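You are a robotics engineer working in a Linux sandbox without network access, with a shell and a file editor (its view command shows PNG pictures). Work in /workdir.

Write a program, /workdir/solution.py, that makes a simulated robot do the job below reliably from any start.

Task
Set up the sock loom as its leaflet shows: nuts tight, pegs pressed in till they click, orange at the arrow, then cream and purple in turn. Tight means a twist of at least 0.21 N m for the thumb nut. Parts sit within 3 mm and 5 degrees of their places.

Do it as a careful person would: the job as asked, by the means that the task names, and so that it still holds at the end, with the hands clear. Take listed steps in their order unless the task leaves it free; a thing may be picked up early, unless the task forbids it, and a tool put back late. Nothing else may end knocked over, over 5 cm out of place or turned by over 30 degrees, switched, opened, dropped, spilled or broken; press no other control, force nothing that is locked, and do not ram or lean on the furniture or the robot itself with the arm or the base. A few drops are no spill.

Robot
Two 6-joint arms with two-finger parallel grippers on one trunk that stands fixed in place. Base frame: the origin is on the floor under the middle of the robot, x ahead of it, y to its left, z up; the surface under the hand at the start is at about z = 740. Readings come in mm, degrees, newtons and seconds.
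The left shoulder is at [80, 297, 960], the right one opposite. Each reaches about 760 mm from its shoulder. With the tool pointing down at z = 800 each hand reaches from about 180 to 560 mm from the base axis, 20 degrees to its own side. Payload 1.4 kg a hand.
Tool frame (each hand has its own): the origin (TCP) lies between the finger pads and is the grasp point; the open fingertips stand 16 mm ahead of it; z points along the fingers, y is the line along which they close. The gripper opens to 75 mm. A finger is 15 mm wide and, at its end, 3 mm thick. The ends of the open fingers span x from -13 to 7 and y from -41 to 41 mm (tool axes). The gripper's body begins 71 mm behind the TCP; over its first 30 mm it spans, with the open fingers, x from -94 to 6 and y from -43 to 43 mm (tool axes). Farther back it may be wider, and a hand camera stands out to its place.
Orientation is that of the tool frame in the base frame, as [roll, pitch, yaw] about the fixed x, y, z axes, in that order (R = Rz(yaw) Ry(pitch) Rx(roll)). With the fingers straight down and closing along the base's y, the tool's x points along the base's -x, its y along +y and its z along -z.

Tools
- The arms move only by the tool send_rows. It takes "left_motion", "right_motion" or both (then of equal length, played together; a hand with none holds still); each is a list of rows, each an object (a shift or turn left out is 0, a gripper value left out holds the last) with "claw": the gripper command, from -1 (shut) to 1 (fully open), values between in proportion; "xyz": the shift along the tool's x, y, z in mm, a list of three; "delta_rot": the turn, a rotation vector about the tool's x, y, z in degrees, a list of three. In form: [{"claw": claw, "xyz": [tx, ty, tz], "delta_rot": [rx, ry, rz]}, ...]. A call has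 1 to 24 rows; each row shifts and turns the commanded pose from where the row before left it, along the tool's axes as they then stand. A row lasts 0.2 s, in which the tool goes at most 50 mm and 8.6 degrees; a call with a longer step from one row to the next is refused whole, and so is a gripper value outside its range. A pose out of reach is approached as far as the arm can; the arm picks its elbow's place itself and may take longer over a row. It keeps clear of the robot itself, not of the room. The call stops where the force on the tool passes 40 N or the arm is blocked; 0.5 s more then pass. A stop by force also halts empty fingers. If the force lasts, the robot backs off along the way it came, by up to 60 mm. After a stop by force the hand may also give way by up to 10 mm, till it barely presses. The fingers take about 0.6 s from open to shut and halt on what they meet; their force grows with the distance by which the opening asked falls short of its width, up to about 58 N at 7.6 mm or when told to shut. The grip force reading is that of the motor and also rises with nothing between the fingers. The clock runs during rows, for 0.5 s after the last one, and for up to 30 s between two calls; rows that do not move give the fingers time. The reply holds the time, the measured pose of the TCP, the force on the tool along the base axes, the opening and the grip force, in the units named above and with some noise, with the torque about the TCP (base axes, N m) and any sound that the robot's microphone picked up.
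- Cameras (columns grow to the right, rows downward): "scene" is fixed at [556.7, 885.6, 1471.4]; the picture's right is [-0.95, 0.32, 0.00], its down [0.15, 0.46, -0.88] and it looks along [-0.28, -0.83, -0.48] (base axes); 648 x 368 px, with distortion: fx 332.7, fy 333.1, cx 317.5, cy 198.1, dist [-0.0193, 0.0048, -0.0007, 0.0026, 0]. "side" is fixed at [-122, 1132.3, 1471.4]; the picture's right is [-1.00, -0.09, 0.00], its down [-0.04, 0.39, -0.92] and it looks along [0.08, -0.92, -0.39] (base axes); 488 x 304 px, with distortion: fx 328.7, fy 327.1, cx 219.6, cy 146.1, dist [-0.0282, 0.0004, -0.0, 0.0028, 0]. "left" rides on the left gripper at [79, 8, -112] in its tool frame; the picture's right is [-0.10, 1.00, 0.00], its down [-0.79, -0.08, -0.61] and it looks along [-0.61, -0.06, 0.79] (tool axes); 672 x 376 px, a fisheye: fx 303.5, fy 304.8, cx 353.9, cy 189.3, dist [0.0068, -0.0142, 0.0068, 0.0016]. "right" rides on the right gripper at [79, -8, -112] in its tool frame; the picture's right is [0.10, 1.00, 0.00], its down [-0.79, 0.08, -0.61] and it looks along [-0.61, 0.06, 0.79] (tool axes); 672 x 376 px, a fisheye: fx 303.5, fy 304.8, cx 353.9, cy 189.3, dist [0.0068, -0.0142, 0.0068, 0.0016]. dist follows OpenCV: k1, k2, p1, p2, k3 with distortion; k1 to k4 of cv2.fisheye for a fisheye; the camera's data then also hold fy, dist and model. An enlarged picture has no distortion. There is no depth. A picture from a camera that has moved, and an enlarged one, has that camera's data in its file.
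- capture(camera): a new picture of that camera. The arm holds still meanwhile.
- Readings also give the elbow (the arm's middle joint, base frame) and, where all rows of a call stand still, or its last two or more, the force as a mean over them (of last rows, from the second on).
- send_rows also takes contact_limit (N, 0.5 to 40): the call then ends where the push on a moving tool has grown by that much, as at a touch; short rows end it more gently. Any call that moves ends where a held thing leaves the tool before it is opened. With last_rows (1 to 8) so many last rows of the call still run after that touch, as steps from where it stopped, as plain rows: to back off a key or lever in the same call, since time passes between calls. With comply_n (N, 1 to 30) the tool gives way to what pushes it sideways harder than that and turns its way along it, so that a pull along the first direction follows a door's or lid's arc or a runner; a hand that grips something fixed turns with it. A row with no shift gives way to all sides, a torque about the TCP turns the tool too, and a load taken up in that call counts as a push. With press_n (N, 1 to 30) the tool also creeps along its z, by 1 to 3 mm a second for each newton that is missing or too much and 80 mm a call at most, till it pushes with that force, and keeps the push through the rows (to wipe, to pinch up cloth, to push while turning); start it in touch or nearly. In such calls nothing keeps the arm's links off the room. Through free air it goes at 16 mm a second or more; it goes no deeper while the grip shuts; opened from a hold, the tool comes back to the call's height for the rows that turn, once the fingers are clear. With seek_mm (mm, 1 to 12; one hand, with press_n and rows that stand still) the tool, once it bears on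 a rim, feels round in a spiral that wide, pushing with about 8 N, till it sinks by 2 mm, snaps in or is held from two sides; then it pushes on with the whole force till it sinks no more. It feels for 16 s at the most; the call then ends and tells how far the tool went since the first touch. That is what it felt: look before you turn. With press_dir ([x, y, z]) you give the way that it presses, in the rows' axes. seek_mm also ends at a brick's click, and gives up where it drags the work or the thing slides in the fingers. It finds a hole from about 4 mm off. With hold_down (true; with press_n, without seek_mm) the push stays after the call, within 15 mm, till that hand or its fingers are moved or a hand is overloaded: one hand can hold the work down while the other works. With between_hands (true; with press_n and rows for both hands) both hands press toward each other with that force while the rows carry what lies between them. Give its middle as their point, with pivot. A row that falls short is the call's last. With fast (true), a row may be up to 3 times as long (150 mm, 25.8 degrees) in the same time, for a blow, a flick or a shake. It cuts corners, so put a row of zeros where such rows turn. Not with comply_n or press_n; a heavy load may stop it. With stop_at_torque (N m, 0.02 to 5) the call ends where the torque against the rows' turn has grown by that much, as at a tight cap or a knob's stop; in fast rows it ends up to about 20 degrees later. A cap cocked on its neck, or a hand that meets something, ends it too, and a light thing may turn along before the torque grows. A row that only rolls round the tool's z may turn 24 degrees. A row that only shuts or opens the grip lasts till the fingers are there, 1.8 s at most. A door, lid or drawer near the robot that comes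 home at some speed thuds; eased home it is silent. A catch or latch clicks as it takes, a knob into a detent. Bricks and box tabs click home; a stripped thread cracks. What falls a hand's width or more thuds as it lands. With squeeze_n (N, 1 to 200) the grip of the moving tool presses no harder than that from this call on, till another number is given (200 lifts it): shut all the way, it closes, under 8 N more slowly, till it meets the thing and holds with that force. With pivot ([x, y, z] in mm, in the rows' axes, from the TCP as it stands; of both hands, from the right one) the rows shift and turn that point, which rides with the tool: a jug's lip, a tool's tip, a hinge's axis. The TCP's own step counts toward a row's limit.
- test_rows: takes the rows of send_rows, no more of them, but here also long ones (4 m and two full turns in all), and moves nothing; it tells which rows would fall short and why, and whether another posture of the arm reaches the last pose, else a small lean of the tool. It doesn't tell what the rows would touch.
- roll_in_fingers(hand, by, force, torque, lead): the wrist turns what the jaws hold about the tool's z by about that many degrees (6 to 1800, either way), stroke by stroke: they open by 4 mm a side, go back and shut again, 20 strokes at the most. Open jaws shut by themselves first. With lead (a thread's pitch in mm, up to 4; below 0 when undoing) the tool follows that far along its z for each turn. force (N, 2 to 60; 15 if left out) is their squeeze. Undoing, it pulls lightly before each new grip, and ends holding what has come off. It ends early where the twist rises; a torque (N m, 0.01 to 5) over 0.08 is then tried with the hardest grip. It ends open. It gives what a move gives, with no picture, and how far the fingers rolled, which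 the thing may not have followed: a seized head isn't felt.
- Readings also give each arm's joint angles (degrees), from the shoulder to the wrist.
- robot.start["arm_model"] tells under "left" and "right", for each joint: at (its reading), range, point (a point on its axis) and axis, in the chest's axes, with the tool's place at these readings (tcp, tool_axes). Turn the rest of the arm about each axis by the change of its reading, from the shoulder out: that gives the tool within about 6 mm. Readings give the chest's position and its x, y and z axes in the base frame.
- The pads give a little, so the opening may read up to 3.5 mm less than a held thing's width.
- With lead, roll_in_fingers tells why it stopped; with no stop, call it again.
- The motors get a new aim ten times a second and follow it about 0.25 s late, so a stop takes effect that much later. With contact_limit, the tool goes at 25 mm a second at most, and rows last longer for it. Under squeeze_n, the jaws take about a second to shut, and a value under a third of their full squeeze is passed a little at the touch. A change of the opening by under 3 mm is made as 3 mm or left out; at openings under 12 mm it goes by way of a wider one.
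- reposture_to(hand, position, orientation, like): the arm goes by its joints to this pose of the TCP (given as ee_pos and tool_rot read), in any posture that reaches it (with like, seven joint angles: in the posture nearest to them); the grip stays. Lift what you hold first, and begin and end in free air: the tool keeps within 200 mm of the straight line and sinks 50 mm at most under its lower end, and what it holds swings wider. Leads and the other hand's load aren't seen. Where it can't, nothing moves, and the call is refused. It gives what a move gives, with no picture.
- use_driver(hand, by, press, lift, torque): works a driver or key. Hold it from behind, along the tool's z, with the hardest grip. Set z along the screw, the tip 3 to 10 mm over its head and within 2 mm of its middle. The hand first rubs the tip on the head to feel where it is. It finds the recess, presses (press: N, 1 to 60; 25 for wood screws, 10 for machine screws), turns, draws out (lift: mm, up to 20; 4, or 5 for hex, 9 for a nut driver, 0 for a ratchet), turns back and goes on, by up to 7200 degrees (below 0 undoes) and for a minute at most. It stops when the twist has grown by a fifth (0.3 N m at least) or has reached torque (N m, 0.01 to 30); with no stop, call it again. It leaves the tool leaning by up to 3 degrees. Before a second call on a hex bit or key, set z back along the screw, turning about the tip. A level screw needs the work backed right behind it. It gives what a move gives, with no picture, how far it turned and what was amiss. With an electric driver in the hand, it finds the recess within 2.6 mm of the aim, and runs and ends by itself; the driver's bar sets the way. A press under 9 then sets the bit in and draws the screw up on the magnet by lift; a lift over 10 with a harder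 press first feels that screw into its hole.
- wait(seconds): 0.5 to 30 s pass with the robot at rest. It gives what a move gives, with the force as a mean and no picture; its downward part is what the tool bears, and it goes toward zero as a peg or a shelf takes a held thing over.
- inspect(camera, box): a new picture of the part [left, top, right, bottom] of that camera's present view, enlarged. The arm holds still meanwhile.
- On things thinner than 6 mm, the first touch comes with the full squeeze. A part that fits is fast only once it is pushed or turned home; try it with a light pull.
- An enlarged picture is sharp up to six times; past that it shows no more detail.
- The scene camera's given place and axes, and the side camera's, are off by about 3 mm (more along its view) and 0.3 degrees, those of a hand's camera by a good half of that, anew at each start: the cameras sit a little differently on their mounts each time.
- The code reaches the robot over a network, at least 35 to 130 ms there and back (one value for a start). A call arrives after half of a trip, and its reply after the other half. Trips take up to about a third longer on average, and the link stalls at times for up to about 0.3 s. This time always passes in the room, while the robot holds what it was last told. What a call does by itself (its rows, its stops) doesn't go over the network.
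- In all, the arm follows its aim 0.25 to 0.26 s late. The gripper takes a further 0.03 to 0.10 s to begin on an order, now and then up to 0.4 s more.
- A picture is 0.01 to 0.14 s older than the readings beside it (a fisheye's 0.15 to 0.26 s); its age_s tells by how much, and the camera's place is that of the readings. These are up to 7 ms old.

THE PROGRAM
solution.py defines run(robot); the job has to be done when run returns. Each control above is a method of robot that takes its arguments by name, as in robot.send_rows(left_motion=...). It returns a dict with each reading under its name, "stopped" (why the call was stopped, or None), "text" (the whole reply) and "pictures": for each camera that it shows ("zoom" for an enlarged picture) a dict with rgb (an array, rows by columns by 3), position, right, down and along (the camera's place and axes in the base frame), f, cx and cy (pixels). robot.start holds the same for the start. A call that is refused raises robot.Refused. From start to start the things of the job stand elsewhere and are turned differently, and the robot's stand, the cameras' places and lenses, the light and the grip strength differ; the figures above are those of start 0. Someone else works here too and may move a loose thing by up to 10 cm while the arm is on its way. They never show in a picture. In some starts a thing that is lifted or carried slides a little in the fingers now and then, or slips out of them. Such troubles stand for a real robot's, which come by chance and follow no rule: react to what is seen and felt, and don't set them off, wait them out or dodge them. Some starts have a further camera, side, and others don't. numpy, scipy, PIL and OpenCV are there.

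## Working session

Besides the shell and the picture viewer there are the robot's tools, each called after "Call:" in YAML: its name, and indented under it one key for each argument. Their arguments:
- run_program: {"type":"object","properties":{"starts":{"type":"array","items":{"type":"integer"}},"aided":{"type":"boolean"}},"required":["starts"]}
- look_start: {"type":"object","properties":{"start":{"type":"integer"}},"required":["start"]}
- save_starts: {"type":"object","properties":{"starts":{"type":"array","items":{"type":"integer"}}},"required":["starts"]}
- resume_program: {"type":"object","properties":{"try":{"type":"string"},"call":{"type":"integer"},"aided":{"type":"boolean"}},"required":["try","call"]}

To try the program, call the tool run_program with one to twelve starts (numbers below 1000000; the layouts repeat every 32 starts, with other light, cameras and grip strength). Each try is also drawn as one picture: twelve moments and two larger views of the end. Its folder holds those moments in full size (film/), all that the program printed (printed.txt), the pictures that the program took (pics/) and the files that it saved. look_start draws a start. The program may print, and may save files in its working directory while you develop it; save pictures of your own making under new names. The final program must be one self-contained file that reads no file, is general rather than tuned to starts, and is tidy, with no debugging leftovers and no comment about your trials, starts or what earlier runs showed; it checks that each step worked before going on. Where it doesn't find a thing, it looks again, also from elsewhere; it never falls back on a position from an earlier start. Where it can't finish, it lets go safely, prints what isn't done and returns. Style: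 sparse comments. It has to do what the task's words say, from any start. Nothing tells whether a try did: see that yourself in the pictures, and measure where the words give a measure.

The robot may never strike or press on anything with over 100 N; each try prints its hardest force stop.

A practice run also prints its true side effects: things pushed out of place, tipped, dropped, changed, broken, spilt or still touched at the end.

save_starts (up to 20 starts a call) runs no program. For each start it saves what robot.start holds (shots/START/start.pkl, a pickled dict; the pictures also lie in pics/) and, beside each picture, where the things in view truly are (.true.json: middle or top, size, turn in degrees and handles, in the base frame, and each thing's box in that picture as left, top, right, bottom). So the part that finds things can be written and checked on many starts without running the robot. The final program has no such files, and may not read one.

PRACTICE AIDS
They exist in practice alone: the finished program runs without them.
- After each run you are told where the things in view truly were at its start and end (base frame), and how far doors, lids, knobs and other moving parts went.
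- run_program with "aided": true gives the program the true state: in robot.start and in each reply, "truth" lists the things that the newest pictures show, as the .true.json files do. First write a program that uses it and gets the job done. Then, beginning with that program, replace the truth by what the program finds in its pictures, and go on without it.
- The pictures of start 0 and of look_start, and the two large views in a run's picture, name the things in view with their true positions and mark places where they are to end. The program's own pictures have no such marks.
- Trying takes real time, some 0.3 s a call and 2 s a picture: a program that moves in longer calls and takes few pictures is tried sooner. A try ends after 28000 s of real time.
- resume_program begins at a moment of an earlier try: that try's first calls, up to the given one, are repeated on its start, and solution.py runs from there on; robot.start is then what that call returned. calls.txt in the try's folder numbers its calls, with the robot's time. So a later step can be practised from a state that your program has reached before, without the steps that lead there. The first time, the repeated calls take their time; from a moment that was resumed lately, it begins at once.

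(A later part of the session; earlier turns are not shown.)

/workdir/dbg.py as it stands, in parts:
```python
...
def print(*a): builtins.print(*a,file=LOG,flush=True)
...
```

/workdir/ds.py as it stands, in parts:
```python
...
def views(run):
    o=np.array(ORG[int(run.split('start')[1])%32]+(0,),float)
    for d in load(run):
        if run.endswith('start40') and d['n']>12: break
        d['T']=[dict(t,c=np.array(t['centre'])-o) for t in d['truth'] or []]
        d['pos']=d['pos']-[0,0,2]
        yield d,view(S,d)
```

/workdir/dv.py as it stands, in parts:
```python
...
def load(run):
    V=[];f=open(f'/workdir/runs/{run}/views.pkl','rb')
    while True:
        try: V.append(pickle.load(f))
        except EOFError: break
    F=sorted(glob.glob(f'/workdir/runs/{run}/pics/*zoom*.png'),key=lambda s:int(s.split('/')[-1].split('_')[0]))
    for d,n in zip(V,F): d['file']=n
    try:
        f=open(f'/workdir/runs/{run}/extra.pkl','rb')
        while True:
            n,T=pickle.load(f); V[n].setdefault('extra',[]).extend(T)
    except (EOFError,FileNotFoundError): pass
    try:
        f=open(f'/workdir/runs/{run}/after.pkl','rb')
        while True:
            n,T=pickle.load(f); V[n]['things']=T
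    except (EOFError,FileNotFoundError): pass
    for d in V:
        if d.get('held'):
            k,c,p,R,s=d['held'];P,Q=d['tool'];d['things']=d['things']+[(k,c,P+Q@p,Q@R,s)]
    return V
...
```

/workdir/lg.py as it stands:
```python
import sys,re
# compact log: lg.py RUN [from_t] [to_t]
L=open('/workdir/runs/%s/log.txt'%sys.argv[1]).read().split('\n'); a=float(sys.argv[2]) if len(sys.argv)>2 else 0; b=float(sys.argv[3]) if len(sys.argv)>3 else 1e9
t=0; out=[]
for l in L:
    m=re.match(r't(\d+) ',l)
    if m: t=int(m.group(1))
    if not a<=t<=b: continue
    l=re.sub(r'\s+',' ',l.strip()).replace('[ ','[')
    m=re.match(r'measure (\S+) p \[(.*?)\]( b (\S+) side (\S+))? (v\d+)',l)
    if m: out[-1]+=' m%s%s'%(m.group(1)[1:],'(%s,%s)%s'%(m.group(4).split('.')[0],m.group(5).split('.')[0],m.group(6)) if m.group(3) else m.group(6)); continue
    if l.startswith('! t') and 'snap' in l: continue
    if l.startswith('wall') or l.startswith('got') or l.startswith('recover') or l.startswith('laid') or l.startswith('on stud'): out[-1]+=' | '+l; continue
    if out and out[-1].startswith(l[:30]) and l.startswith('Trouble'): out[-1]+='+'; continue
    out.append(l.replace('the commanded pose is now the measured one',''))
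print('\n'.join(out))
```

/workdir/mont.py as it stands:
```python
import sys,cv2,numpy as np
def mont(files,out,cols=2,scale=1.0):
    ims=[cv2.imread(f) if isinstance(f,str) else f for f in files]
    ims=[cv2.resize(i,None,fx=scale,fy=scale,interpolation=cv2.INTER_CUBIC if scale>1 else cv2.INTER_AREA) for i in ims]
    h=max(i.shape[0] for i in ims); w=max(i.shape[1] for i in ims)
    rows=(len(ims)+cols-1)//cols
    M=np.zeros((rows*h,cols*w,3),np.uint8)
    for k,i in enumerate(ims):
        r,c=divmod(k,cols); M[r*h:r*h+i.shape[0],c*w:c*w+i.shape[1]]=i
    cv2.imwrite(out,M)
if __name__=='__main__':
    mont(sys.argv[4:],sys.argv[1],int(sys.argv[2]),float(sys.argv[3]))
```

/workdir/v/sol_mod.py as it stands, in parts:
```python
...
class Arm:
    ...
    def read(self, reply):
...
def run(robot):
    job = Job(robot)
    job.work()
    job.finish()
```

```bash
cd /workdir && python3 lg.py 026_start5 0 2700 | cut -c1-220 | grep -v "^swipe"
```

```text
t66 survey {'brown': 1, 'brass': 2, 'orange': 0, 'purple': 0, 'cream': 8, None: 8} v16
t109 survey {'brown': 2, 'brass': 2, 'orange': 1, 'purple': 7, 'cream': 8, None: 0} v25
t109 PICK right brown [-134.8 -148.5 756.9] h90 e1 s0.84 yaw 90 lean 21 side -1 open 60 tw 0 cost 1.0 v25 | got w 42.6 p [-7.4 -0.3 8.6] m.97v26 m.96v28 | on stud yaw 90 lean 20 side 1 t161
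t161 PICK left brown [-160.1 114.7 756.7] h12 e-0 s0.66 yaw 12 lean 35 side 1 open 60 tw 0 cost 2.5 v29 | got w 42.6 p [-6.9 0.7 12. ] m.94v30 m.93v32 m.90v34 m.93v36 m.92v38
Trouble: the bridge does not go onto the stud | recover t296 [0.8 187.3 801.9] w 42.6 v39 | laid yaw -41 lean 35 side -0 [-148.7 181. 808.1]
t324 PICK left brown [-129.6 163.2 756.2] h-40 e-0 s0.91 yaw -40 lean 35 side 0 open 51 tw 0 cost 2.5 v41 | got w 42.6 p [-6.5 0.4 12. ] m.96v42 m.95v44 m.94v46 m.94v48 m.94v50 | on stud yaw -91 lean 35 side 2 t448
t448 PICK left brass [-122.6 39.7 759. ] h0 e0 s0.88 yaw -105 lean 25 side 0 open 45 tw 0 cost 0.4 v51 | got w 26.8 p [-0.8 0.8 4.7] m.95v52 m.97v54 | on stud yaw -15 lean 24 side 0 t492
t492 tighten [0. 173. 785.]
tight left yaw 90 lean 10 side 1 40 [0.11, 0.11, 0.12, 0.09, 0.1, 0.12, 0.08, 0.08, 0.06, 0.09, 0.08, 0.14, 0.48, 0.58]
t744 PICK right brass [-123.3 -41. 758.9] h0 e0 s0.95 yaw -60 lean 20 side 0 open 45 tw 0 cost 0.2 v56 | got w 27.2 p [-0.8 1.2 4.5] m.95v57 m.95v59 | on stud yaw -0 lean 19 side 0 t807
t807 tighten [0. -173. 785.]
tight right yaw 119 lean 5 side 1 40 [0.08, 0.09, 0.07, 0.05, 0.07, 0.06, 0.06, 0.08, 0.09, 0.07, 0.08, 0.13, 0.41, 0.58]
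t1049 CARRY left orange [-92.8 361.7 757.9] h147 e-1 s0.65 yaw 57 lean 25 side 1 open 59 tw 0 cost 4.8 v61 | got w 51.1 p [4.6 -20.2 11.4] b -117.8 side 89.1 | laid yaw -40 lean 19 side -1 [-135.2 138.5 803.6]
t1096 PICK left orange [-134. 140.4 757.6] h48 e-1 s0.42 yaw -132 lean -11 side -0 open 27 tw 0 cost 7.8 head v64
Trouble: the fingers do not get down | recover t1114 [-149.7 129.8 770.1] w 27.2 v65
t1128 PICK left orange [-139. 143.7 758.2] h46 e-2 s0.51 yaw 46 lean 32 side 0 open 27 tw 0 cost 9.5 head v68 | got w 13.3 p [0.9 -1.8 12.5] b -59.6 side 0.1
enter [-33. 90.1] yaw -29 q2 68 [0. 0.] seen [1.3 -0.1 -2.7] IN
press F 16 depth -10.0 SNAP ()
t1237 PICK left purple STAND [25. 320. 779.] h-180 e90 s0.81 yaw -30 lean 30 side 0 open 23 tw 0 cost 3.5 head v81 | got w 13.9 p [-0.4 -0.1 9.4] b 30.1 side 0.1 m.93(27,0)v83 m.84(28,1)v84
enter [-32.8 30.2] yaw -35 q2 69 [0. 0.] seen [1.9 -0.4 -2.9] IN
press F 12 depth -10.1 SNAP ()
t1282 PICK left purple [-106.8 237.2 757.8] h148 e-1 s0.55 yaw -32 lean -1 side -0 open 27 tw 0 cost 11.0 head v85 | got w 13.3 p [-1.5 0. 10.2] b 89.8 side 0.1
enter [33.1 90.1] yaw -26 q2 69 [0. 0.] seen [3. -0.2 -3.3] IN
press F 16 depth -10.2 SNAP ()
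t1354 PICK left purple [-30. 238.8 757.7] h7 e-1 s0.50 yaw 7 lean 31 side 0 open 20 tw 0 cost 15.0 head v91 | got w 13.3 p [0.8 0.2 12.3] b -60.0 side -0.0
enter [-32.9 -29.9] yaw -39 q2 47 [0. 0.] seen [1.3 4.2 -0.9] miss m.88(26,8)v100 m.74(29,7)v101
enter [-32.9 -29.9] yaw -39 q2 46 [-0.4 -1.5] seen [1.2 -0.3 -2.2] IN
press F 12 depth -9.9 SNAP ()
t1459 CARRY left purple [37. 235.5 757.7] h153 e-1 s0.61 yaw -27 lean 24 side -0 open 19 tw 0 cost 1.1 v102 | got w 10.3 p [-20.9 -0.6 21.5] b 115.2 side 0.2 | laid yaw -80 lean 25 side -0 [-128.5 10. 803. ]
t1497 PICK right purple [-128.3 3.3 757.8] h100 e-1 s0.78 yaw -80 lean -11 side -0 open 27 tw 0 cost 7.1 head v105 | got w 13.3 p [-1.8 -1. 11.9] b 80.0 side -0.0
enter [-33. -90.] yaw 21 q2 73 [0. 0.] seen [1.9 0.2 -4.6] IN
press F 12 depth -9.7 SNAP ()
t1588 CARRY left purple [-124.3 357.6 757.4] h155 e0 s0.66 yaw -25 lean 25 side 0 open 19 tw 0 cost 0.5 v113 | got w 10.3 p [-20.5 -0.1 21.2] b 114.6 side -0.3 | laid yaw -60 lean 25 side 0 [-155.5 63. 801.9]
t1625 PICK right purple [-151.3 55.4 757.7] h120 e-1 s0.78 yaw -60 lean -11 side -0 open 27 tw 0 cost 8.8 head v116
Trouble: the fingers do not get down | recover t1649 [-144.6 35.1 768.6] w 27.0 v117
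t1667 PICK right purple [-152.2 54.9 758. ] h120 e-2 s0.79 yaw 120 lean 32 side 0 open 27 tw 0 cost 10.5 head v121 | got w 13.5 p [1.4 -0.2 12.3] b -60.2 side -0.3
enter [32.9 -90. ] yaw 19 q2 61 [0. 0.] seen [-1.7 0.7 -1.6] miss m.93(20,-5)v130 m.84(22,-6)v131
enter [33. -90.] yaw 19 q2 61 [0.5 -0.4] seen [1.5 -0.1 -2.8] IN
press F 16 depth -10.5 SNAP ()
t1780 CARRY left purple [86.5 216.2 757.9] h-153 e-1 s0.80 yaw 27 lean 44 side -0 open 26 tw 0 cost 2.7 v132 | got w 10.3 p [-14.2 0.2 27. ] b 134.8 side 0.3 | laid yaw -80 lean 44 side -0 [-107.3 -70.6 798.5]
t1826 PICK right purple [-103.3 -81.9 759.8] h100 e-0 s0.80 yaw -80 lean -10 side -0 open 27 tw 0 cost 9.5 head v135 | got w 13.3 p [0.6 0.2 11.8] b 80.0 side -0.9
enter [32.9 -30. ] yaw 24 q2 65 [0. 0.] seen [0.7 -2.8 -1.2] miss m.92(27,-7)v142 m.86(28,-8)v143
enter [32.9 -30. ] yaw 25 q2 64 [-0.2 1.4] seen [2.6 0.4 -3.7] IN
press F 16 depth -10.6 SNAP ()
t1916 CARRY left purple [-24.9 15.3 778.1] h121 e-36 s0.48 yaw -59 lean 29 side -0 open 26 tw 0 cost 6.9 v144 | got w 11.0 p [-7.9 -1.4 29.6] b 155.0 side 1.8 | laid yaw -80 lean 66 side 1 [-100.6 -44.5 829.8]
t1964 PICK right purple [-100.8 -55.9 800.8] h98 e1 s0.48 yaw -82 lean -9 side 0 open 27 tw 0 cost 11.1 head v147
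Trouble: the purple peg is not where it was | recover t1974 [-97.3 -74.2 844.9] w 48.1 v148
Trouble: no purple peg can be taken | recover t1993 [-151.4 -30.7 907.5] w 48.1 v152
t2009 PICK right purple [-103. -103. 765.5] h126 e-23 s0.49 yaw -54 lean -13 side -0 open 27 tw 0 cost 16.8 head v155
Trouble: the purple peg is not where it was | recover t2013 [-88.6 -120.8 803.1] w 48.1 v156
t2036 CARRY right purple [-42.8 -164.2 771.9] h134 e-18 s0.50 yaw -46 lean 7 side -0 open 26 tw 0 cost 0.4 v161
Trouble: the fingers do not get down | recover t2060 [-45. -163.7 796.6] w 26.2 v162
Trouble: no purple peg can be taken | recover t2080 [-97.8 -120.8 910.1] w 36.3 v166+ | recover t2096 [-144.9 -69.4 910.1] w 36.3 v169
t2112 PICK right purple [-43.1 -93.1 770.2] h176 e22 s0.43 yaw -4 lean 12 side 0 open 27 tw 0 cost 14.0 head v172
Trouble: the fingers do not get down | recover t2131 [-30.3 -95. 794.8] w 27.2 v173
t2155 PICK right purple [-44.1 -168.7 772.5] h110 e-20 s0.50 yaw -74 lean -15 side 9 open 20 tw 0 cost 18.7 head v178
Trouble: the fingers do not get down | recover t2176 [-38.5 -187.9 799.2] w 20.1 v179
t2191 PICK right purple [-140.7 -150. 761.5] h9 e-11 s0.45 yaw 9 lean 46 side 0 open 27 tw 0 cost 14.0 head v182
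Trouble: the fingers did not shut on the purple peg | recover t2214 [-166.9 -154.6 767.1] w 0.0 v183
t2230 PICK right purple [-43.1 -93.1 770.2] h176 e22 s0.43 yaw -4 lean 17 side 0 open 27 tw 0 cost 20.7 head v186
Trouble: the fingers did not shut on the purple peg | recover t2252 [-30.4 -94.1 785.2] w 0.0 v187
t2274 CARRY right purple [-43.1 -93.1 770.2] h176 e22 s0.43 yaw 86 lean 11 side -22 open 67 tw 0 cost 0.1 v191
Trouble: the fingers do not get down | recover t2302 [-41.6 -91.2 791.3] w 66.7 v192
t2318 PICK right purple [-43.1 -93.1 770.2] h176 e22 s0.43 yaw -4 lean 37 side 0 open 27 tw 0 cost 23.2 head v195 | got w 8.9 p [0.8 -0.4 11.7] b 105.1 side -0.2
! t2377 heard: pop m.46(35,-7)v199
Trouble: the peg is not to be made out in the fingers | recover t2387 [-63.8 -61.6 846.2] w 8.7 v200 | laid yaw -60 lean 15 side -0 [-161.7 -88.8 808.7]
t2411 PICK right purple [-160.2 -65.4 757.6] h-46 e-1 s0.45 yaw 134 lean -11 side -0 open 27 tw 0 cost 11.3 head v202
Trouble: the fingers do not get down | recover t2440 [-156.6 -95.9 774.1] w 26.6 v205
t2458 PICK right purple [-170.2 -77. 761.2] h144 e23 s0.63 yaw -36 lean 13 side 0 open 27 tw 0 cost 11.3 head v209
Trouble: the fingers do not get down | recover t2480 [-159.7 -88. 777.1] w 26.4 v211
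t2494 PICK right purple [-142.6 -69.2 758.2] h60 e-2 s0.81 yaw 60 lean 37 side 0 open 27 tw 0 cost 14.0 head v214
Trouble: the fingers do not get down | recover t2516 [-147. -87.6 784.6] w 26.2 v215
t2532 PICK right purple [-141.8 -68.7 757.7] h60 e-1 s0.59 yaw 60 lean 16 side 0 open 27 tw 0 cost 16.4 head v218
Trouble: the fingers do not get down | recover t2550 [-155.6 -85.5 768. ] w 27.2 v219
t2576 PICK right purple [-202.5 -198.1 752.7] h-180 e14 s0.50 yaw 0 lean 4 side 0 open 27 tw 0 cost 11.3 head v224
Trouble: the purple peg is not where it was | recover t2588 [-186.9 -190.8 802. ] w 48.5 v225
! t2589 heard: thud, thud
t2604 PICK right purple [-128.9 -77.4 757.6] h59 e-0 s0.83 yaw 59 lean 50 side 0 open 27 tw 0 cost 15.6 head v228 | got w 13.3 p [2.2 0.2 12. ] b -39.5 side -0.5
enter [33. 30.] yaw 30 q2 48 [0. 0.] seen [-12.6 -0.4 -14.2] miss
enter [33. 30.] yaw 30 q2 47 [0.9 0.2] seen [-12.2 0.3 -16.2] miss
enter [33. 30.] yaw 30 q2 46 [1.4 -0.1] seen [-13.1 -0.9 -15.3] miss
enter [33. 30.] yaw 30 q2 46 [1.8 -0.7] seen [-13.1 -0.8 -14.7] miss
enter [33. 30.] yaw 30 q2 45 [1.9 0.5] seen [-14.8 0.8 -16.8] miss
enter [33. 30.] yaw 30 q2 37 [1.7 -0.1] seen [-15.8 0.4 -18.8] miss
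enter [33. 30.] yaw 30 q2 45 [1.2 -0.5] seen [-12.6 -1.2 -17.5] miss
enter [33. 30.] yaw 30 q2 45 [1.5 -0.8] seen [-11.4 -0. -17.7] miss
enter [33. 30.] yaw 30 q2 45 [1.4 -1.1] seen [-13.8 -0.5 -16.8] miss
enter [33. 30.] yaw 30 q2 45 [1.9 -0.6] seen [-14.8 -0.1 -18.1] miss
enter [33. 30.] yaw 30 q2 46 [2.3 -0.7] seen [-14.3 -1.1 -19.8] miss
enter [33. 30.] yaw 30 q2 44 [1.9 0.6] seen [-14.3 0.4 -18.7] miss
enter [33. 30.] yaw 30 q2 41 [1.8 0.1] seen [-12.4 1.1 -17. ] miss
enter [33. 30.] yaw 30 q2 44 [2. -0.2] seen [-12.7 -0.1 -16.7] miss
Trouble: the peg does not go in | recover t3142 [22.3 25.5 840.2] w 13.1 v301 | laid yaw 141 lean -19 side -0 [-167.2 -7. 806.8]
```

```bash
cd /workdir && python3 lg.py 026_start10 800 | cut -c1-200 | grep -v "^swipe.*m.9[0-9]*([0-9,-]*)v[0-9]*.m.9" | sed -e 's/ | got w.*b \(\S*\) side.*/ b \1/' -e 's/ m\.[0-9]*([0-9,-]*)//g' | tail -95
```

```text
enter [-33. -29.9] yaw 24 q2 94 [0. 0.] seen [1.1 0.1 -2.8] IN
press F 12 depth -9.5 SNAP ()
t1361 PICK left purple [6.6 402.8 758. ] h-17 e-2 s0.68 yaw -17 lean 37 side 0 open 27 tw 0 cost 12.9 head v92 b -55.0
swipe to 35.0 from -55 | wall [-19.8 324.9 809.1] yaw -90 lean -10 side 0 gain 67 n 15v94
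enter [33.1 90. ] yaw -32 q2 75 [0. 0.] seen [3.3 -0.6 -3.7] missv101v102
enter [32.9 90.1] yaw -33 q2 74 [-0.9 0.3] seen [2.8 -0.4 -3.2] IN
press F 16 depth -10.6 SNAP ()
t1468 CARRY left purple [90.3 244.8 757.9] h3 e-1 s0.83 yaw -87 lean 45 side 1 open 67 tw 0 cost 9.1 v103 b 104.8
t1510 PICK right purple [-135.3 82.3 757.8] h113 e-1 s0.62 yaw -67 lean -11 side -0 open 27 tw 0 cost 7.1 head v106 b 79.7
enter [32.9 -90.1] yaw 14 q2 90 [0. 0.] seen [2.7 0.3 -3.9] IN
press F 12 depth -10.7 SNAP ()
t1580 CARRY left purple [130.9 306.6 757.7] h-98 e-1 s0.71 yaw -8 lean 40 side -1 open 67 tw 0 cost 1.5 v112 b 157.9
t1623 PICK right purple [-141.7 26.2 757.8] h-89 e2 s0.71 yaw 91 lean -8 side 0 open 27 tw 0 cost 7.6 head v115 b 85.1
swipe to 20.0 from 85 | wall [-38.4 -62.8 813.5] yaw 0 lean 40 side 0 gain -65 n 15v117
enter [32.9 -30. ] yaw 21 q2 73 [0. 0.] seen [1.8 0.4 -3.5] IN
press F 16 depth -11.1 SNAP ()
t1750 survey {'brown': 0, 'brass': 0, 'orange': 0, 'purple': 1, 'cream': 8, None: 0} v133
t1750 CARRY left purple [11.5 246.2 757.9] h1 e-1 s0.71 yaw -89 lean 20 side 1 open 67 tw 0 cost 1.4 v133
Trouble: the purple peg is not where it was | recover t1757 [7.4 254.6 795.3] w 67.0 v134
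t1773 CARRY left purple [11. 245.7 758.2] h2 e-2 s0.51 yaw -88 lean 50 side 2 open 67 tw 0 cost 5.0 v137 b -76.1
t1812 PICK right purple [-127.7 106.7 757.7] h-31 e-1 s0.67 yaw 149 lean -11 side -0 open 27 tw 0 cost 8.2 head v140 b 79.2
enter [32.9 29.9] yaw 27 q2 85 [0. 0.] seen [2.9 0.2 -3.7] IN
press F 16 depth -11.2 SNAP ()
t1889 PICK right cream [-125.9 -237.8 758.1] h-20 e-2 s0.80 yaw -20 lean 32 side 0 open 27 tw 0 cost 7.0 head v146 b -60.2
enter [-33.1 -60. ] yaw 20 q2 72 [0. 0.] seen [1.2 0.3 -1.5] missv153v154
enter [-33. -60.] yaw 20 q2 71 [-0.4 -0.2] seen [1. -0.4 -1.5] missv156v157
enter [-33. -60.] yaw 20 q2 71 [-0.5 0.1] seen [1.1 0.2 -2.6] IN
press F 12 depth -10.9 SNAP ()
t1986 PICK right cream [12. -389.7 757.6] h8 e-1 s0.88 yaw 8 lean 31 side 0 open 27 tw 0 cost 7.3 head v158 b -59.6
swipe to 15.0 from -60 | wall [-13.7 -325.6 808. ] yaw 90 lean -15 side 0 gain 67 n 15v160v162v163
enter [-33.1 -0. ] yaw 15 q2 67 [0. 0.] seen [1.9 0.3 -3.5] IN
press F 16 depth -11.1 SNAP ()
t2054 PICK right cream [-68.6 -202.1 757.7] h-85 e-1 s0.86 yaw 96 lean -16 side -10 open 27 tw 0 cost 10.0 head v164 b 74.8
enter [-33.1 60. ] yaw 34 q2 71 [0. 0.] seen [0.9 0.6 -9.4] IN
press F 16 depth -11.5 LOOSE ()
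comes_free True v171v173v174
enter [-0.6 -118.9] yaw 12 q2 87 [0. 0.] seen [2.2 -1. -1.5] missv176v177
enter [0. -119.] yaw 12 q2 88 [-0.7 0.5] seen [0.6 0.4 -3.6] IN
press F 16 depth -11.2 SNAP (0,)
t2169 PICK right cream [-41.9 -233.5 757.8] h-155 e-1 s0.89 yaw 25 lean -6 side -10 open 20 tw 0 cost 13.4 head v178
Trouble: the fingers do not get down | recover t2184 [-20.3 -223.9 771.4] w 19.7 v179
t2200 PICK right cream [-41.8 -234.6 757.6] h-163 e-0 s0.85 yaw 17 lean -0 side -0 open 20 tw 0 cost 11.9 head v182 b 90.0
enter [33.1 -59.9] yaw 17 q2 89 [0. 0.] seen [1.5 -0.3 -2.6] IN
press F 20 depth -10.4 SNAP ()
t2274 CARRY right cream [-98.2 -356.2 757.8] h-19 e-1 s0.89 yaw -19 lean 6 side 0 open 19 tw 0 cost 1.3 v188 b -84.5
t2310 PICK right cream [-126.8 -80.4 757.6] h-61 e-0 s0.84 yaw 119 lean -10 side -0 open 27 tw 0 cost 7.2 head v191 b 80.2
enter [-33. 60.] yaw 34 q2 80 [0. 0.] seen [-0.9 -0.4 -1.3] missv198v199
enter [-33. 60.1] yaw 34 q2 80 [0.3 0.2] seen [3. 0.7 -2.5] IN
press F 16 depth -10.8 SNAP ()
t2398 CARRY right cream [-181.4 -314.9 757.8] h-116 e-1 s0.86 yaw -116 lean 6 side 0 open 19 tw 0 cost 1.3 v200 b -85.2
! t2423 heard: thud stopped in row 6 (right hand): the held thing left the tool; 
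Trouble: stopped in row 6 (right hand): the held thing left the tool;  | recover t2423 [-181.9 -316.4 800.3] w 0.0 v201
! t2424 heard: thud
t2435 CARRY right cream [29.1 -241.1 757.1] h6 e1 s0.90 yaw 96 lean 5 side 1 open 67 tw 0 cost 1.9 v204 b 88.6
t2481 PICK right cream [-158.1 -29.4 758. ] h-72 e-1 s0.78 yaw 108 lean -11 side -0 open 27 tw 0 cost 7.8 head v207 b 80.2
enter [33. 0.] yaw 24 q2 68 [0. 0.] seen [3.3 -0.4 -2.6] missv214v215
enter [32.9 -0. ] yaw 24 q2 67 [-0.9 0.2] seen [3.3 0.4 -2.8] missv217v218
enter [32.8 -0. ] yaw 24 q2 67 [-1.4 -0.1] seen [-2.3 -1.3 -1.4] missv220v221
enter [32.9 -0. ] yaw 24 q2 64 [-0.5 0.7] seen [3.8 0.2 -3.5] missv223v224
enter [33. 0.1] yaw 24 q2 65 [-1.2 0.5] seen [-0.2 0.6 -1.6] missv226v227
enter [33.1 0. ] yaw 24 q2 65 [-1.2 -0.2] seen [0.4 0.1 -4.3] IN
press F 16 depth -10.8 SNAP ()
t2629 CARRY right cream [47.4 -348.4 758.1] h-179 e-2 s0.71 yaw -89 lean 40 side -2 open 67 tw 0 cost 4.4 v228 b 133.8
t2670 PICK right cream [-116.3 -202. 758.1] h-110 e-1 s0.84 yaw 70 lean -6 side -0 open 27 tw 0 cost 8.9 head v231 b 84.6
enter [32.9 60. ] yaw 30 q2 68 [0. 0.] seen [-0.3 0.1 -9.5] missv238v239
enter [32.9 60. ] yaw 30 q2 63 [-0.9 -0. ] seen [-0. 0.4 -9.6] missv241v242
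enter [32.9 60. ] yaw 30 q2 61 [-1.4 -0.3] seen [1. 0.4 -11. ] missv244v245
enter [32.9 60. ] yaw 30 q2 58 [-1.7 -0.7] seen [-0. -2.1 -1.1] missv247v248
enter [32.9 60. ] yaw 30 q2 61 [-1. 1.3] seen [1.2 0.3 -11. ] missv250v251
enter [32.9 60. ] yaw 30 q2 59 [-1.6 0.6] seen [-0.6 0.5 -1.9] IN
press F 31 depth -2.4 STUCK ()
t2828 PICK right cream STAND [32.9 60. 790. ] h-180 e90 s0.50 yaw 30 lean 25 side 0 open 23 tw 0 cost 5.2 head v252
Trouble: the cream peg is not where it was | recover t2830 [26.2 60.7 850. ] w 48.1 v253
t2855 CARRY right cream [61.1 63.7 769.3] h-171 e-37 s0.85 yaw 3 lean 28 side 8 open 27 tw 0 cost 10.3 head v258 b 155.4
t2899 PICK right cream [-127.5 -187.7 785.9] h-119 e-0 s0.92 yaw 61 lean -10 side -0 open 27 tw 0 cost 8.9 head v261
Trouble: the cream peg is not where it was | recover t2905 [-123.8 -169.7 830.7] w 48.1 v262
t2926 PICK right cream [-128. -189.3 757.7] h-118 e-1 s0.86 yaw 62 lean -6 side -0 open 27 tw 0 cost 9.3 head v266 b 84.8
enter [32.9 59.9] yaw 30 q2 73 [0. 0.] seen [-0.1 0. -9.7] missv273v274
enter [32.9 59.8] yaw 30 q2 71 [-0.9 -0.1] seen [-0.5 -1.5 -1.3] missv276v277
enter [32.9 60. ] yaw 30 q2 71 [-0.4 0.7] seen [1.5 1.5 -1.2] missv279v280
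enter [32.9 60. ] yaw 30 q2 76 [-0.4 0.5] seen [-0.6 -0.6 -9.6] IN
press F 16 depth -9.3 LOOSE ()
comes_free True v282v284v285
enter [0. 119.] yaw 37 q2 69 [0.7 -1. ] seen [0.7 -1.4 -1.3] missv287v288
enter [0. 119.] yaw 37 q2 69 [0.1 0.1] seen [2.9 0.4 -3.9] IN
press F 16 depth -10.6 SNAP (0,)
t3115 survey {'brown': 0, 'brass': 0, 'orange': 0, 'purple': 0, 'cream': 0, None: 0} v298
t3155 survey {'brown': 0, 'brass': 0, 'orange': 0, 'purple': 0, 'cream': 0, None: 0} v307
t3191 survey {'brown': 0, 'brass': 0, 'orange': 0, 'purple': 0, 'cream': 0, None: 0} v315
t3239 survey {'brown': 0, 'brass': 0, 'orange': 0, 'purple': 1, 'cream': 0, None: 0} v326
t3276 survey {'brown': 0, 'brass': 0, 'orange': 0, 'purple': 1, 'cream': 0, None: 0} v335
t3317 survey {'brown': 0, 'brass': 0, 'orange': 0, 'purple': 1, 'cream': 0, None: 0} v344
Not done: 1 x cream peg not fitted
END t3322 open {'brown': 0, 'brass': 0, 'orange': 0, 'purple': 0, 'cream': 1} tight 2 fails 5 cpu 325 MB 386
```

```bash
cd /workdir && python3 lg.py 026_start12 | cut -c1-200 | grep -B2 -A2 -E "Trouble|LOOSE|STUCK|comes_free"; for s in 0 3 5 6 8 10 12; do echo $s enter $(grep -c " enter" runs/026_start$s/log.txt) IN $(grep -c " IN$" runs/026_start$s/log.txt); done
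```

```text
tight right yaw 125 lean 0 side 0 44 [0.09, 0.02, 0.05, 0.03, 0.09, 0.07, 0.06, 0.08, 0.32, 0.23, 0.3, 0.37, 0.4, 0.5]
t938 CARRY right orange [-52.3 353. 757.6] h9 e-0 s0.70 yaw 99 lean 30 side -0 open 67 tw 0 cost 3.0 v50
Trouble: the fingers do not get down | recover t966 [-45.8 352.9 773.5] w 19.5 v53
t988 PICK right orange [-47.2 347.4 762.3] h24 e24 s0.71 yaw 24 lean 21 side 0 open 27 tw 0 cost 8.3 head v56 | got w 13.2 p [2.1 0.3 12.7] b -45.0 side -1.0
swipe to 10.0 from -45 | wall [-133.2 264.1 811.7] yaw 90 lean -5 side 0 gain 55 n 13 m.96(9,4)v58 m.98(9,4)v60 m.88(7,4)v61
--
t1865 PICK right cream STAND [-77. -275. 779.] h-180 e90 s0.65 yaw -135 lean 10 side 0 open 23 tw 0 cost 0.0 head v122 | got w 13.5 p [-0.3 -1.5 8. ] b 10.1 side -0.4 m.98(9,-1)v124 m.77(8,-2)v125
enter [-33.3 -59.8] yaw 0 q2 111 [0. 0.] seen [0.5 -0.3 -8.3] IN
press F 16 depth -10.4 LOOSE ()
comes_free True v127 m.99(9,-1)v129 m.94(9,-2)v130
enter [0.7 119.5] yaw 26 q2 88 [0. 0.] seen [2.3 -2.5 -0.3] miss m.99(9,-2)v132 m.94(9,-2)v133
enter [0. 119.] yaw 26 q2 87 [-0.7 1.2] seen [1.2 0.1 -2.7] IN
--
enter [33. -60.] yaw 0 q2 88 [0. 0.] seen [2. -2.5 -1.5] miss m.96(7,-5)v162 m.75(5,-5)v163
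enter [33. -60.] yaw 0 q2 88 [-0.6 1.3] seen [0.6 0. -11.4] IN
press F 16 depth -11.1 LOOSE ()
comes_free True v165 m.96(7,-5)v167 m.79(7,-6)v168
enter [0. -119.] yaw -9 q2 97 [-0. 0.] seen [0.2 -1.8 -1.6] miss m.96(7,-5)v170 m.78(7,-6)v171
enter [0. -119.] yaw -9 q2 98 [0.4 0.4] seen [0.9 -0.2 -3.9] IN
--
enter [33. -60.] yaw 0 q2 78 [0. 0.] seen [2.8 -3.4 -1.6] miss m.96(2,-3)v194 m.81(1,-3)v195
enter [33. -60.] yaw 0 q2 79 [-0.8 1.5] seen [1.4 0.1 -4.1] IN
Trouble: stopped in row 3 (right hand): the force on the tool passed its limit at 40 N (the readings are from after the stop);  | recover t2607 [33.5 -61.2 815.8] w 13.2 v196
comes_free False v197
t2669 survey {'brown': 0, 'brass': 0, 'orange': 0, 'purple': 0, 'cream': 2, None: 0} v210
t2669 PICK right cream STAND [32.7 -60.2 787.5] h33 e89 s0.84 yaw 30 lean 11 side 0 open 23 tw 0 cost 0.0 head v210 | got w 13.2 p [-0.6 0.4 8.8] b 9.9 side 0.1
press F 16 depth -10.7 LOOSE ()
comes_free False v212
t2704 PICK right cream STAND [33. -60. 790.] h-180 e90 s0.50 yaw -75 lean 10 side 0 open 23 tw 0 cost 0.0 head v213 | got w 13.8 p [0.3 0.2 8.5] b 10.1 side -0.1
press F 16 depth -9.8 LOOSE ()
comes_free False v215
t2743 PICK right cream STAND [33. -60. 790.] h-180 e90 s0.50 yaw -75 lean 10 side 0 open 23 tw 0 cost 0.0 head v216 | got w 13.8 p [-0. 0.3 8.5] b 10.6 side 0.2
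press F 16 depth -9.9 LOOSE ()
comes_free False v218
t2780 PICK right cream STAND [33. -60. 790.] h-180 e90 s0.50 yaw -75 lean 10 side 0 open 23 tw 0 cost 0.0 head v219 | got w 13.8 p [0.8 -1.3 11.6] b 10.3 side -0.3
press F 16 depth -10.1 LOOSE ()
comes_free False v221
t2813 PICK right cream STAND [33. -60. 790.] h-180 e90 s0.50 yaw -75 lean 10 side 0 open 23 tw 0 cost 0.0 head v222 | got w 13.8 p [-0. -0.2 7.9] b 10.0 side 0.0
press F 16 depth -10.0 LOOSE ()
comes_free False v224
t2848 PICK right cream STAND [33. -60. 790.] h-180 e90 s0.50 yaw -75 lean 10 side 0 open 23 tw 0 cost 0.0 head v225 | got w 13.8 p [0. -0.3 10.3] b 10.2 side -0.6
press F 16 depth -10.2 LOOSE ()
t2875 CARRY right cream [128.8 -267.6 757.8] h83 e-1 s0.86 yaw -7 lean 30 side 1 open 67 tw 0 cost 1.5 v226 | got w 51.0 p [1.4 -19.2 12.4] b 149.4 side 88.6 | laid yaw 40 lean 21 side -1 [-100.7 -83.
t2917 PICK right cream [-114.3 -93. 757.7] h131 e-1 s0.83 yaw -49 lean -11 side -0 open 27 tw 0 cost 6.7 head v229 | got w 13.5 p [-2.1 0. 10.8] b 80.0 side 0.3
swipe to 10.0 from 80 | wall [-109.7 -322.1 805.1] yaw -90 lean 35 side 0 gain -67 n 15 m.83(5,1)v231 m.94(7,0)v233 m.75(6,0)v234
enter [32.8 0. ] yaw 8 q2 87 [0. 0.] seen [-1.7 0.1 -2.2] IN
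press F 31 depth -1.8 STUCK ()
t2998 PICK right cream STAND [32.8 0. 790. ] h-180 e90 s0.50 yaw -75 lean 10 side 0 open 23 tw 0 cost 0.0 head v235
Trouble: the cream peg is not where it was | recover t3003 [28. 2.5 850.8] w 48.3 v236
t3027 CARRY right cream [60.9 0.4 769.9] h179 e-38 s0.86 yaw -1 lean 7 side -0 open 26 tw 0 cost 2.1 v241 | got w 10.2 p [-15. -0. 27.6] b 135.2 side -0.1 | laid yaw -100 lean 45 side -0 [-150.4 -178.
t3066 PICK right cream [-153.8 -188.9 758.9] h80 e0 s0.72 yaw -100 lean -10 side 0 open 27 tw 0 cost 6.7 head v244 | got w 13.2 p [-0.5 -0.1 11. ] b 80.1 side 1.2
0 enter 28 IN 17
3 enter 71 IN 14
5 enter 80 IN 7
6 enter 7 IN 6
8 enter 22 IN 9
10 enter 37 IN 18
12 enter 24 IN 19
```

```bash
cd /workdir
ls runs/026_start8 | head; head -c 1500 runs/026_start8/calls.txt; echo; wc runs/026_start8/calls.txt; du -sh runs; df -h . | tail -1
```

```text
after.pkl
calls.txt
film
film.png
log.txt
pics
printed.txt
solution.py
views.pkl
1 0.8 s reposture_to
2 1.6 s reposture_to
3 3.8 s send_rows
4 6.6 s send_rows
5 6.7 s inspect
6 9.5 s send_rows
7 9.6 s inspect
8 12.6 s send_rows
9 12.6 s inspect
10 15.6 s send_rows
11 15.7 s inspect
12 19.5 s send_rows
13 21.7 s send_rows
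14 21.8 s inspect
15 24.5 s send_rows
16 24.6 s inspect
17 27.6 s send_rows
18 27.7 s inspect
19 30.6 s send_rows
20 30.7 s inspect
21 34.0 s send_rows
22 34.0 s inspect
23 40.6 s send_rows
24 42.4 s send_rows
25 42.5 s inspect
26 47.0 s send_rows
27 47.3 s inspect
28 52.2 s send_rows
29 52.3 s inspect
30 57.2 s send_rows
31 57.3 s inspect
32 61.9 s send_rows
33 62.0 s inspect
34 66.8 s send_rows
35 66.9 s inspect
36 71.6 s send_rows
37 71.7 s inspect
38 79.1 s send_rows
39 81.3 s send_rows
40 81.4 s inspect
41 85.3 s send_rows
42 85.4 s inspect
43 89.1 s send_rows
44 89.2 s inspect
45 96.8 s send_rows
46 97.8 s send_rows
47 97.9 s inspect
48 102.9 s send_rows
49 103.0 s inspect
50 106.6 s send_rows
51 106.7 s inspect
52 111.2 s send_rows
53 111.3 s inspect
54 118.1 s send_rows
55 120.3 s send_rows
56 120.4 s inspect
57 127.3 s send_rows
58 128.5 s send_rows
59 131.6 s send_rows
60 131.6 s inspect
61 134.9 s send_rows
62 136.1 s send_rows
63 138.7 s send_rows
64 139.9 s send_rows
65 141.3 s send_rows
66 143.3 s send_rows
67 145.1 s send_rows
68 145.2 s inspect
69 149.7 s send_rows
70 149.8 s inspect
71 149.9 s inspect
72 150.1 s inspect
73 152.7 s send_rows
74 153.9 s send_rows
75 155.1 s send_rows
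76 156.3 s send_rows
77 157.5 s send_row
 1575  6300 35637 runs/026_start8/calls.txt
3.8G	runs
/dev/vda        252G  5.3G   76G   7% /
```

```bash
cd /workdir && python3 dv.py 026_start8 3 0.5 31t 32t 33t 34t 37t 38t && python3 -c "
import cv2;print(cv2.imread('v/a.png').shape)"
```

```text
Traceback (most recent call last):
  File "/workdir/dv.py", line 37, in <module>
    S=module();V=load(sys.argv[1]);ims=[]
                 ~~~~^^^^^^^^^^^^^
  File "/workdir/dv.py", line 22, in load
    n,T=pickle.load(f); V[n]['things']=T
                        ~^^^
IndexError: list index out of range
```

```bash
cd /workdir && ls runs/026_start8/pics | wc -l; ls runs/026_start8/pics | head -5; ls runs/026_start8/pics | tail -5; ls -la runs/026_start8/; python3 - <<'E'
import pickle
for s in (0,3,5,6,8,9,10,12):
    f=open(f'runs/026_start{s}/views.pkl','rb');n=0
    try:
        while True: d=pickle.load(f);n+=1
    except Exception as e: print(s,n,d['n'],type(e).__name__)
E
for s in 0 3 5 6 8 9 10 12; do ls runs/026_start$s/pics/*zoom*.png | wc -l; done
```

```text
540
000_left.json
000_left.png
000_right.json
000_right.png
000_scene.json
993_zoom.png
996_zoom.json
996_zoom.png
997_zoom.json
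997_zoom.png
total 3260
drwxr-xr-x  4 agent agent    4096 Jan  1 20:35 .
drwxr-xr-x 61 agent agent    4096 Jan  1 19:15 ..
-rw-r--r--  1 agent agent  528673 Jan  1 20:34 after.pkl
-rw-r--r--  1 agent agent   35637 Jan  1  1970 calls.txt
drwxr-xr-x  2 agent agent    4096 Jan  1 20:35 film
-rw-r--r--  1 agent agent 1252554 Jan  1  1970 film.png
-rw-r--r--  1 agent agent   14338 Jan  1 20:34 log.txt
drwxr-xr-x  2 agent agent   20480 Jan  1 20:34 pics
-rw-r--r--  1 agent agent       0 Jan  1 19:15 printed.txt
-rw-r--r--  1 agent agent   93586 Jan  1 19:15 solution.py
-rw-r--r--  1 agent agent 1361151 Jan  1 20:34 views.pkl
0 208 208 EOFError
3 692 694 EOFError
5 700 699 EOFError
6 222 227 EOFError
8 261 265 EOFError
9 128 132 EOFError
10 342 343 EOFError
12 244 251 EOFError
209
695
700
228
266
133
344
252
```

```bash
cd /workdir && python3 - <<'E'
s=open('dv.py').read()
s=s.replace("""    for d,n in zip(V,F): d['file']=n
""","""    W={d['n']:d for d in V}; V=[]
    for n,name in enumerate(F): V.append(dict(W[n] if n in W else V[-1],file=name,n=n))
""")
open('dv.py','w').write(s)
E
python3 dv.py 026_start8 3 0.5 31t 32t 33t 34t 37t 38t && python3 -c "
import cv2;print(cv2.imread('v/a.png').shape)"
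```

```text
(672, 1008, 3)
```

View /workdir/v/a.png

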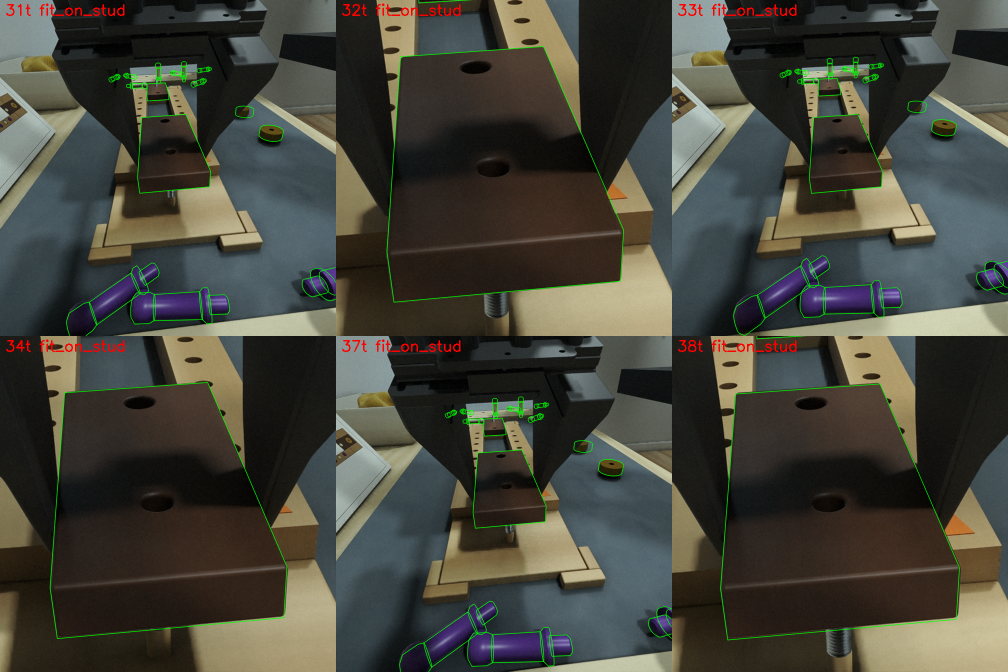

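```bash
cd /workdir && python3 dv.py 026_start9 3 0.5 27t 28t 29t 46t 47t 48t 56t 57t 65t
```

```text
(no output)
```

View /workdir/v/a.png

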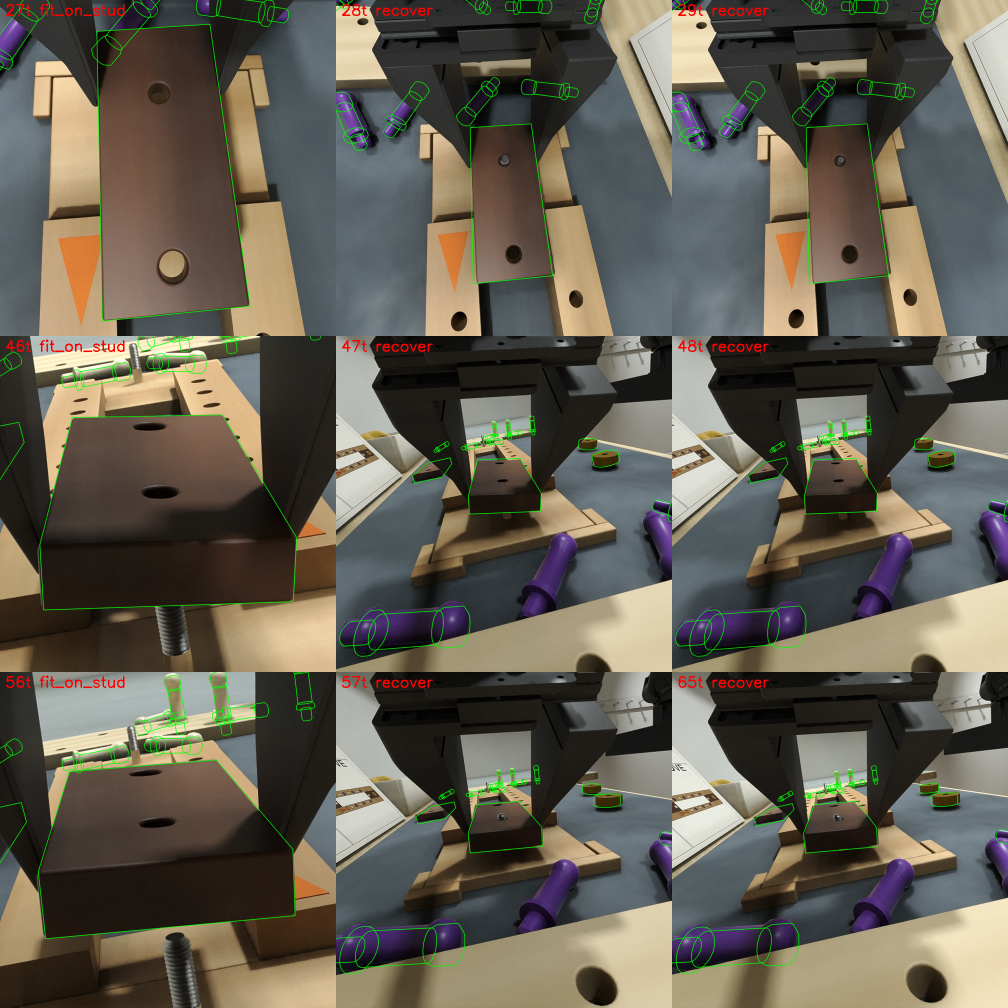

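```bash
cd /workdir && grep -A8 "^t2398" runs/026_start10/log.txt | cut -c1-200; grep -B3 -A3 "t2607" runs/026_start12/log.txt | cut -c1-220; grep -B3 -A3 "t1176" runs/026_start6/log.txt | cut -c1-220; python3 - <<'E'
import subprocess,cv2
from mont import mont
ims=[]
for r,i in (('10','200t'),('6','57t'),('6','58t'),('5','143t'),('5','144t'),('3','179t')):
    subprocess.run(['python3','dv.py','026_start'+r,'1','1',i]); ims.append(cv2.imread('v/a.png'))
mont(ims,'v/a.png',3,0.6)
E
```

```text
t2398 CARRY right cream [-181.4 -314.9  757.8] h-116 e-1 s0.86 yaw -116 lean 6 side 0 open 19 tw 0 cost 1.3  v200
   got w 13.5 p [22.8  2.2  8.1] b -85.2 side 0.1 
      ! t2423 heard: thud stopped in row 6 (right hand): the held thing left the tool; the commanded pose is now the measured one
Trouble: stopped in row 6 (right hand): the held thing left the tool; the commanded pose is now the measured one
   recover t2423 [-181.9 -316.4  800.3] w 0.0 v201
      ! t2424 heard: thud
t2435 CARRY right cream [  29.1 -241.1  757.1] h6 e1 s0.90 yaw 96 lean 5 side 1 open 67 tw 0 cost 1.9  v204
   got w 51.0 p [ 0.  19.3 10.7] b 88.6 side -89.1 
   laid yaw 20 lean 20 side -0 [-153.   -27.5  804.4]
      measure 0.96 p [-0.9  0.3 10. ] b 2.2 side -3.6 v194
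      measure 0.81 p [-0.9  0.4 10. ] b 1.7 side -3.9 v195
   enter [ 33. -60.] yaw 0 q2 79 [-0.8  1.5] seen [ 1.4  0.1 -4.1] IN
      ! t2607 heard: snap stopped in row 3 (right hand): the force on the tool passed its limit at 40 N (the readings are from after the stop); the commanded pose is now the measured one
Trouble: stopped in row 3 (right hand): the force on the tool passed its limit at 40 N (the readings are from after the stop); the commanded pose is now the measured one
   recover t2607 [ 33.5 -61.2 815.8] w 13.2 v196
   comes_free False v197
t2669 survey {'brown': 0, 'brass': 0, 'orange': 0, 'purple': 0, 'cream': 2, None: 0} v210
t2669 PICK right cream STAND [ 32.7 -60.2 787.5] h33 e89 s0.84 yaw 30 lean 11 side 0 open 23 tw 0 cost 0.0 head v210
      measure 0.91 p [ 1.4 -0.1 10.7] b 21.4 side 6.3 v80
      measure 0.86 p [ 0.9 -0.2 10.4] b 22.8 side 6.1 v81
   enter [33. 30.] yaw -45 q2 73 [0. 0.] seen [ 1.1  0.4 -1.9] IN
      ! t1176 heard: snap stopped in row 3 (left hand): the arm was blocked; the commanded pose is now the measured one
Trouble: stopped in row 3 (left hand): the arm was blocked; the commanded pose is now the measured one
   recover t1176 [ 31.7  31.7 811.7] w 13.0 v82
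   comes_free False v83
t1204 PICK right purple STAND [ 33.2  31.1 791.2] h-97 e89 s0.84 yaw -60 lean 11 side -1 open 23 tw 0 cost 0.0 head v87
   got w 13.0 p [ 1.  -2.4 10.4] b 10.9 side -0.8 
```

View /workdir/v/a.png

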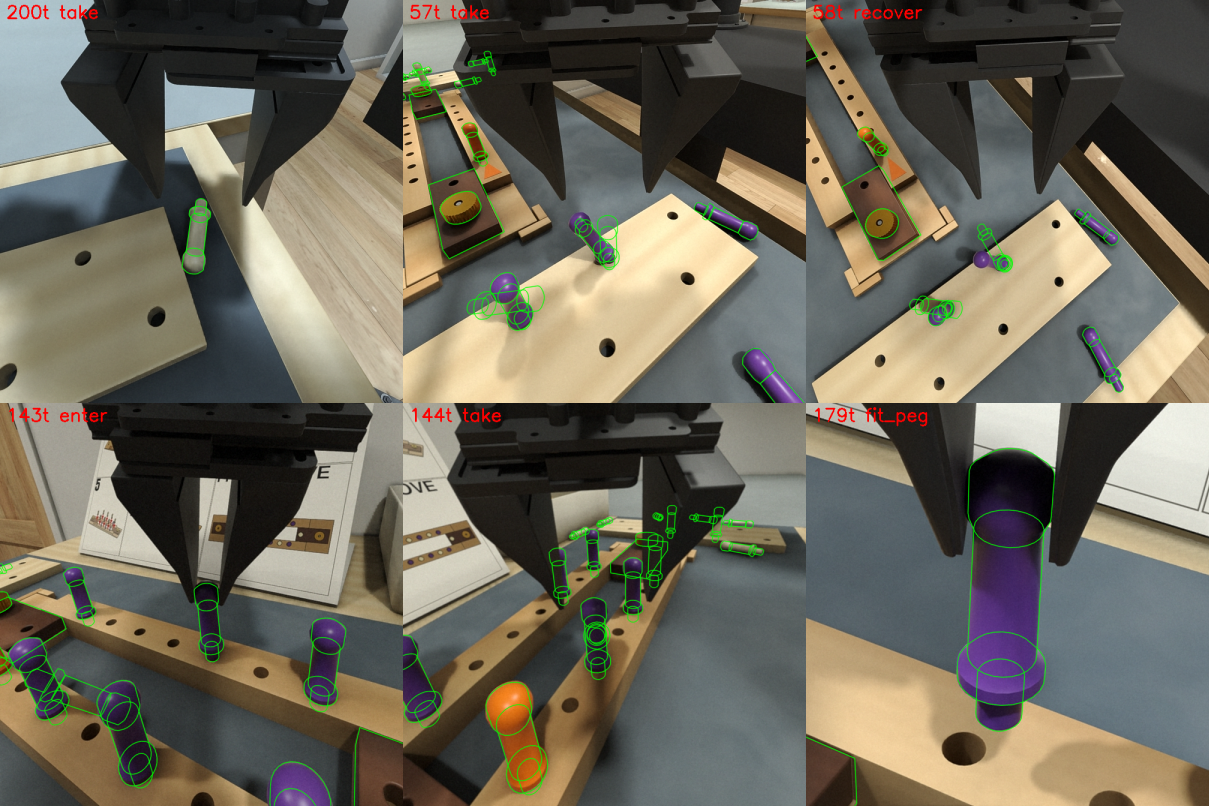

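```bash
cd /workdir && ls shots | tr '\n' ' '; ls runs/026_start6/pics | head -9 | tr '\n' ' '; python3 - <<'E'
import subprocess,cv2,glob
from mont import mont
ims=[]
a=cv2.imread('runs/026_start6/pics/000_scene.png'); ims.append(cv2.resize(a[60:368,170:478],(672,672),interpolation=cv2.INTER_CUBIC))
for r,i in (('6','199t'),('6','198t'),('8','173t'),('8','187t'),('8','210t')):
    subprocess.run(['python3','dv.py','026_start'+r,'1','1',i]); ims.append(cv2.imread('v/a.png'))
mont(ims,'v/a.png',3,0.6)
E
```

```text
0 1 10 11 12 13 14 15 2 3 4 5 6 7 8 9 000_left.json 000_left.png 000_right.json 000_right.png 000_scene.json 000_scene.png 000_side.json 000_side.png 006_zoom.json 
```

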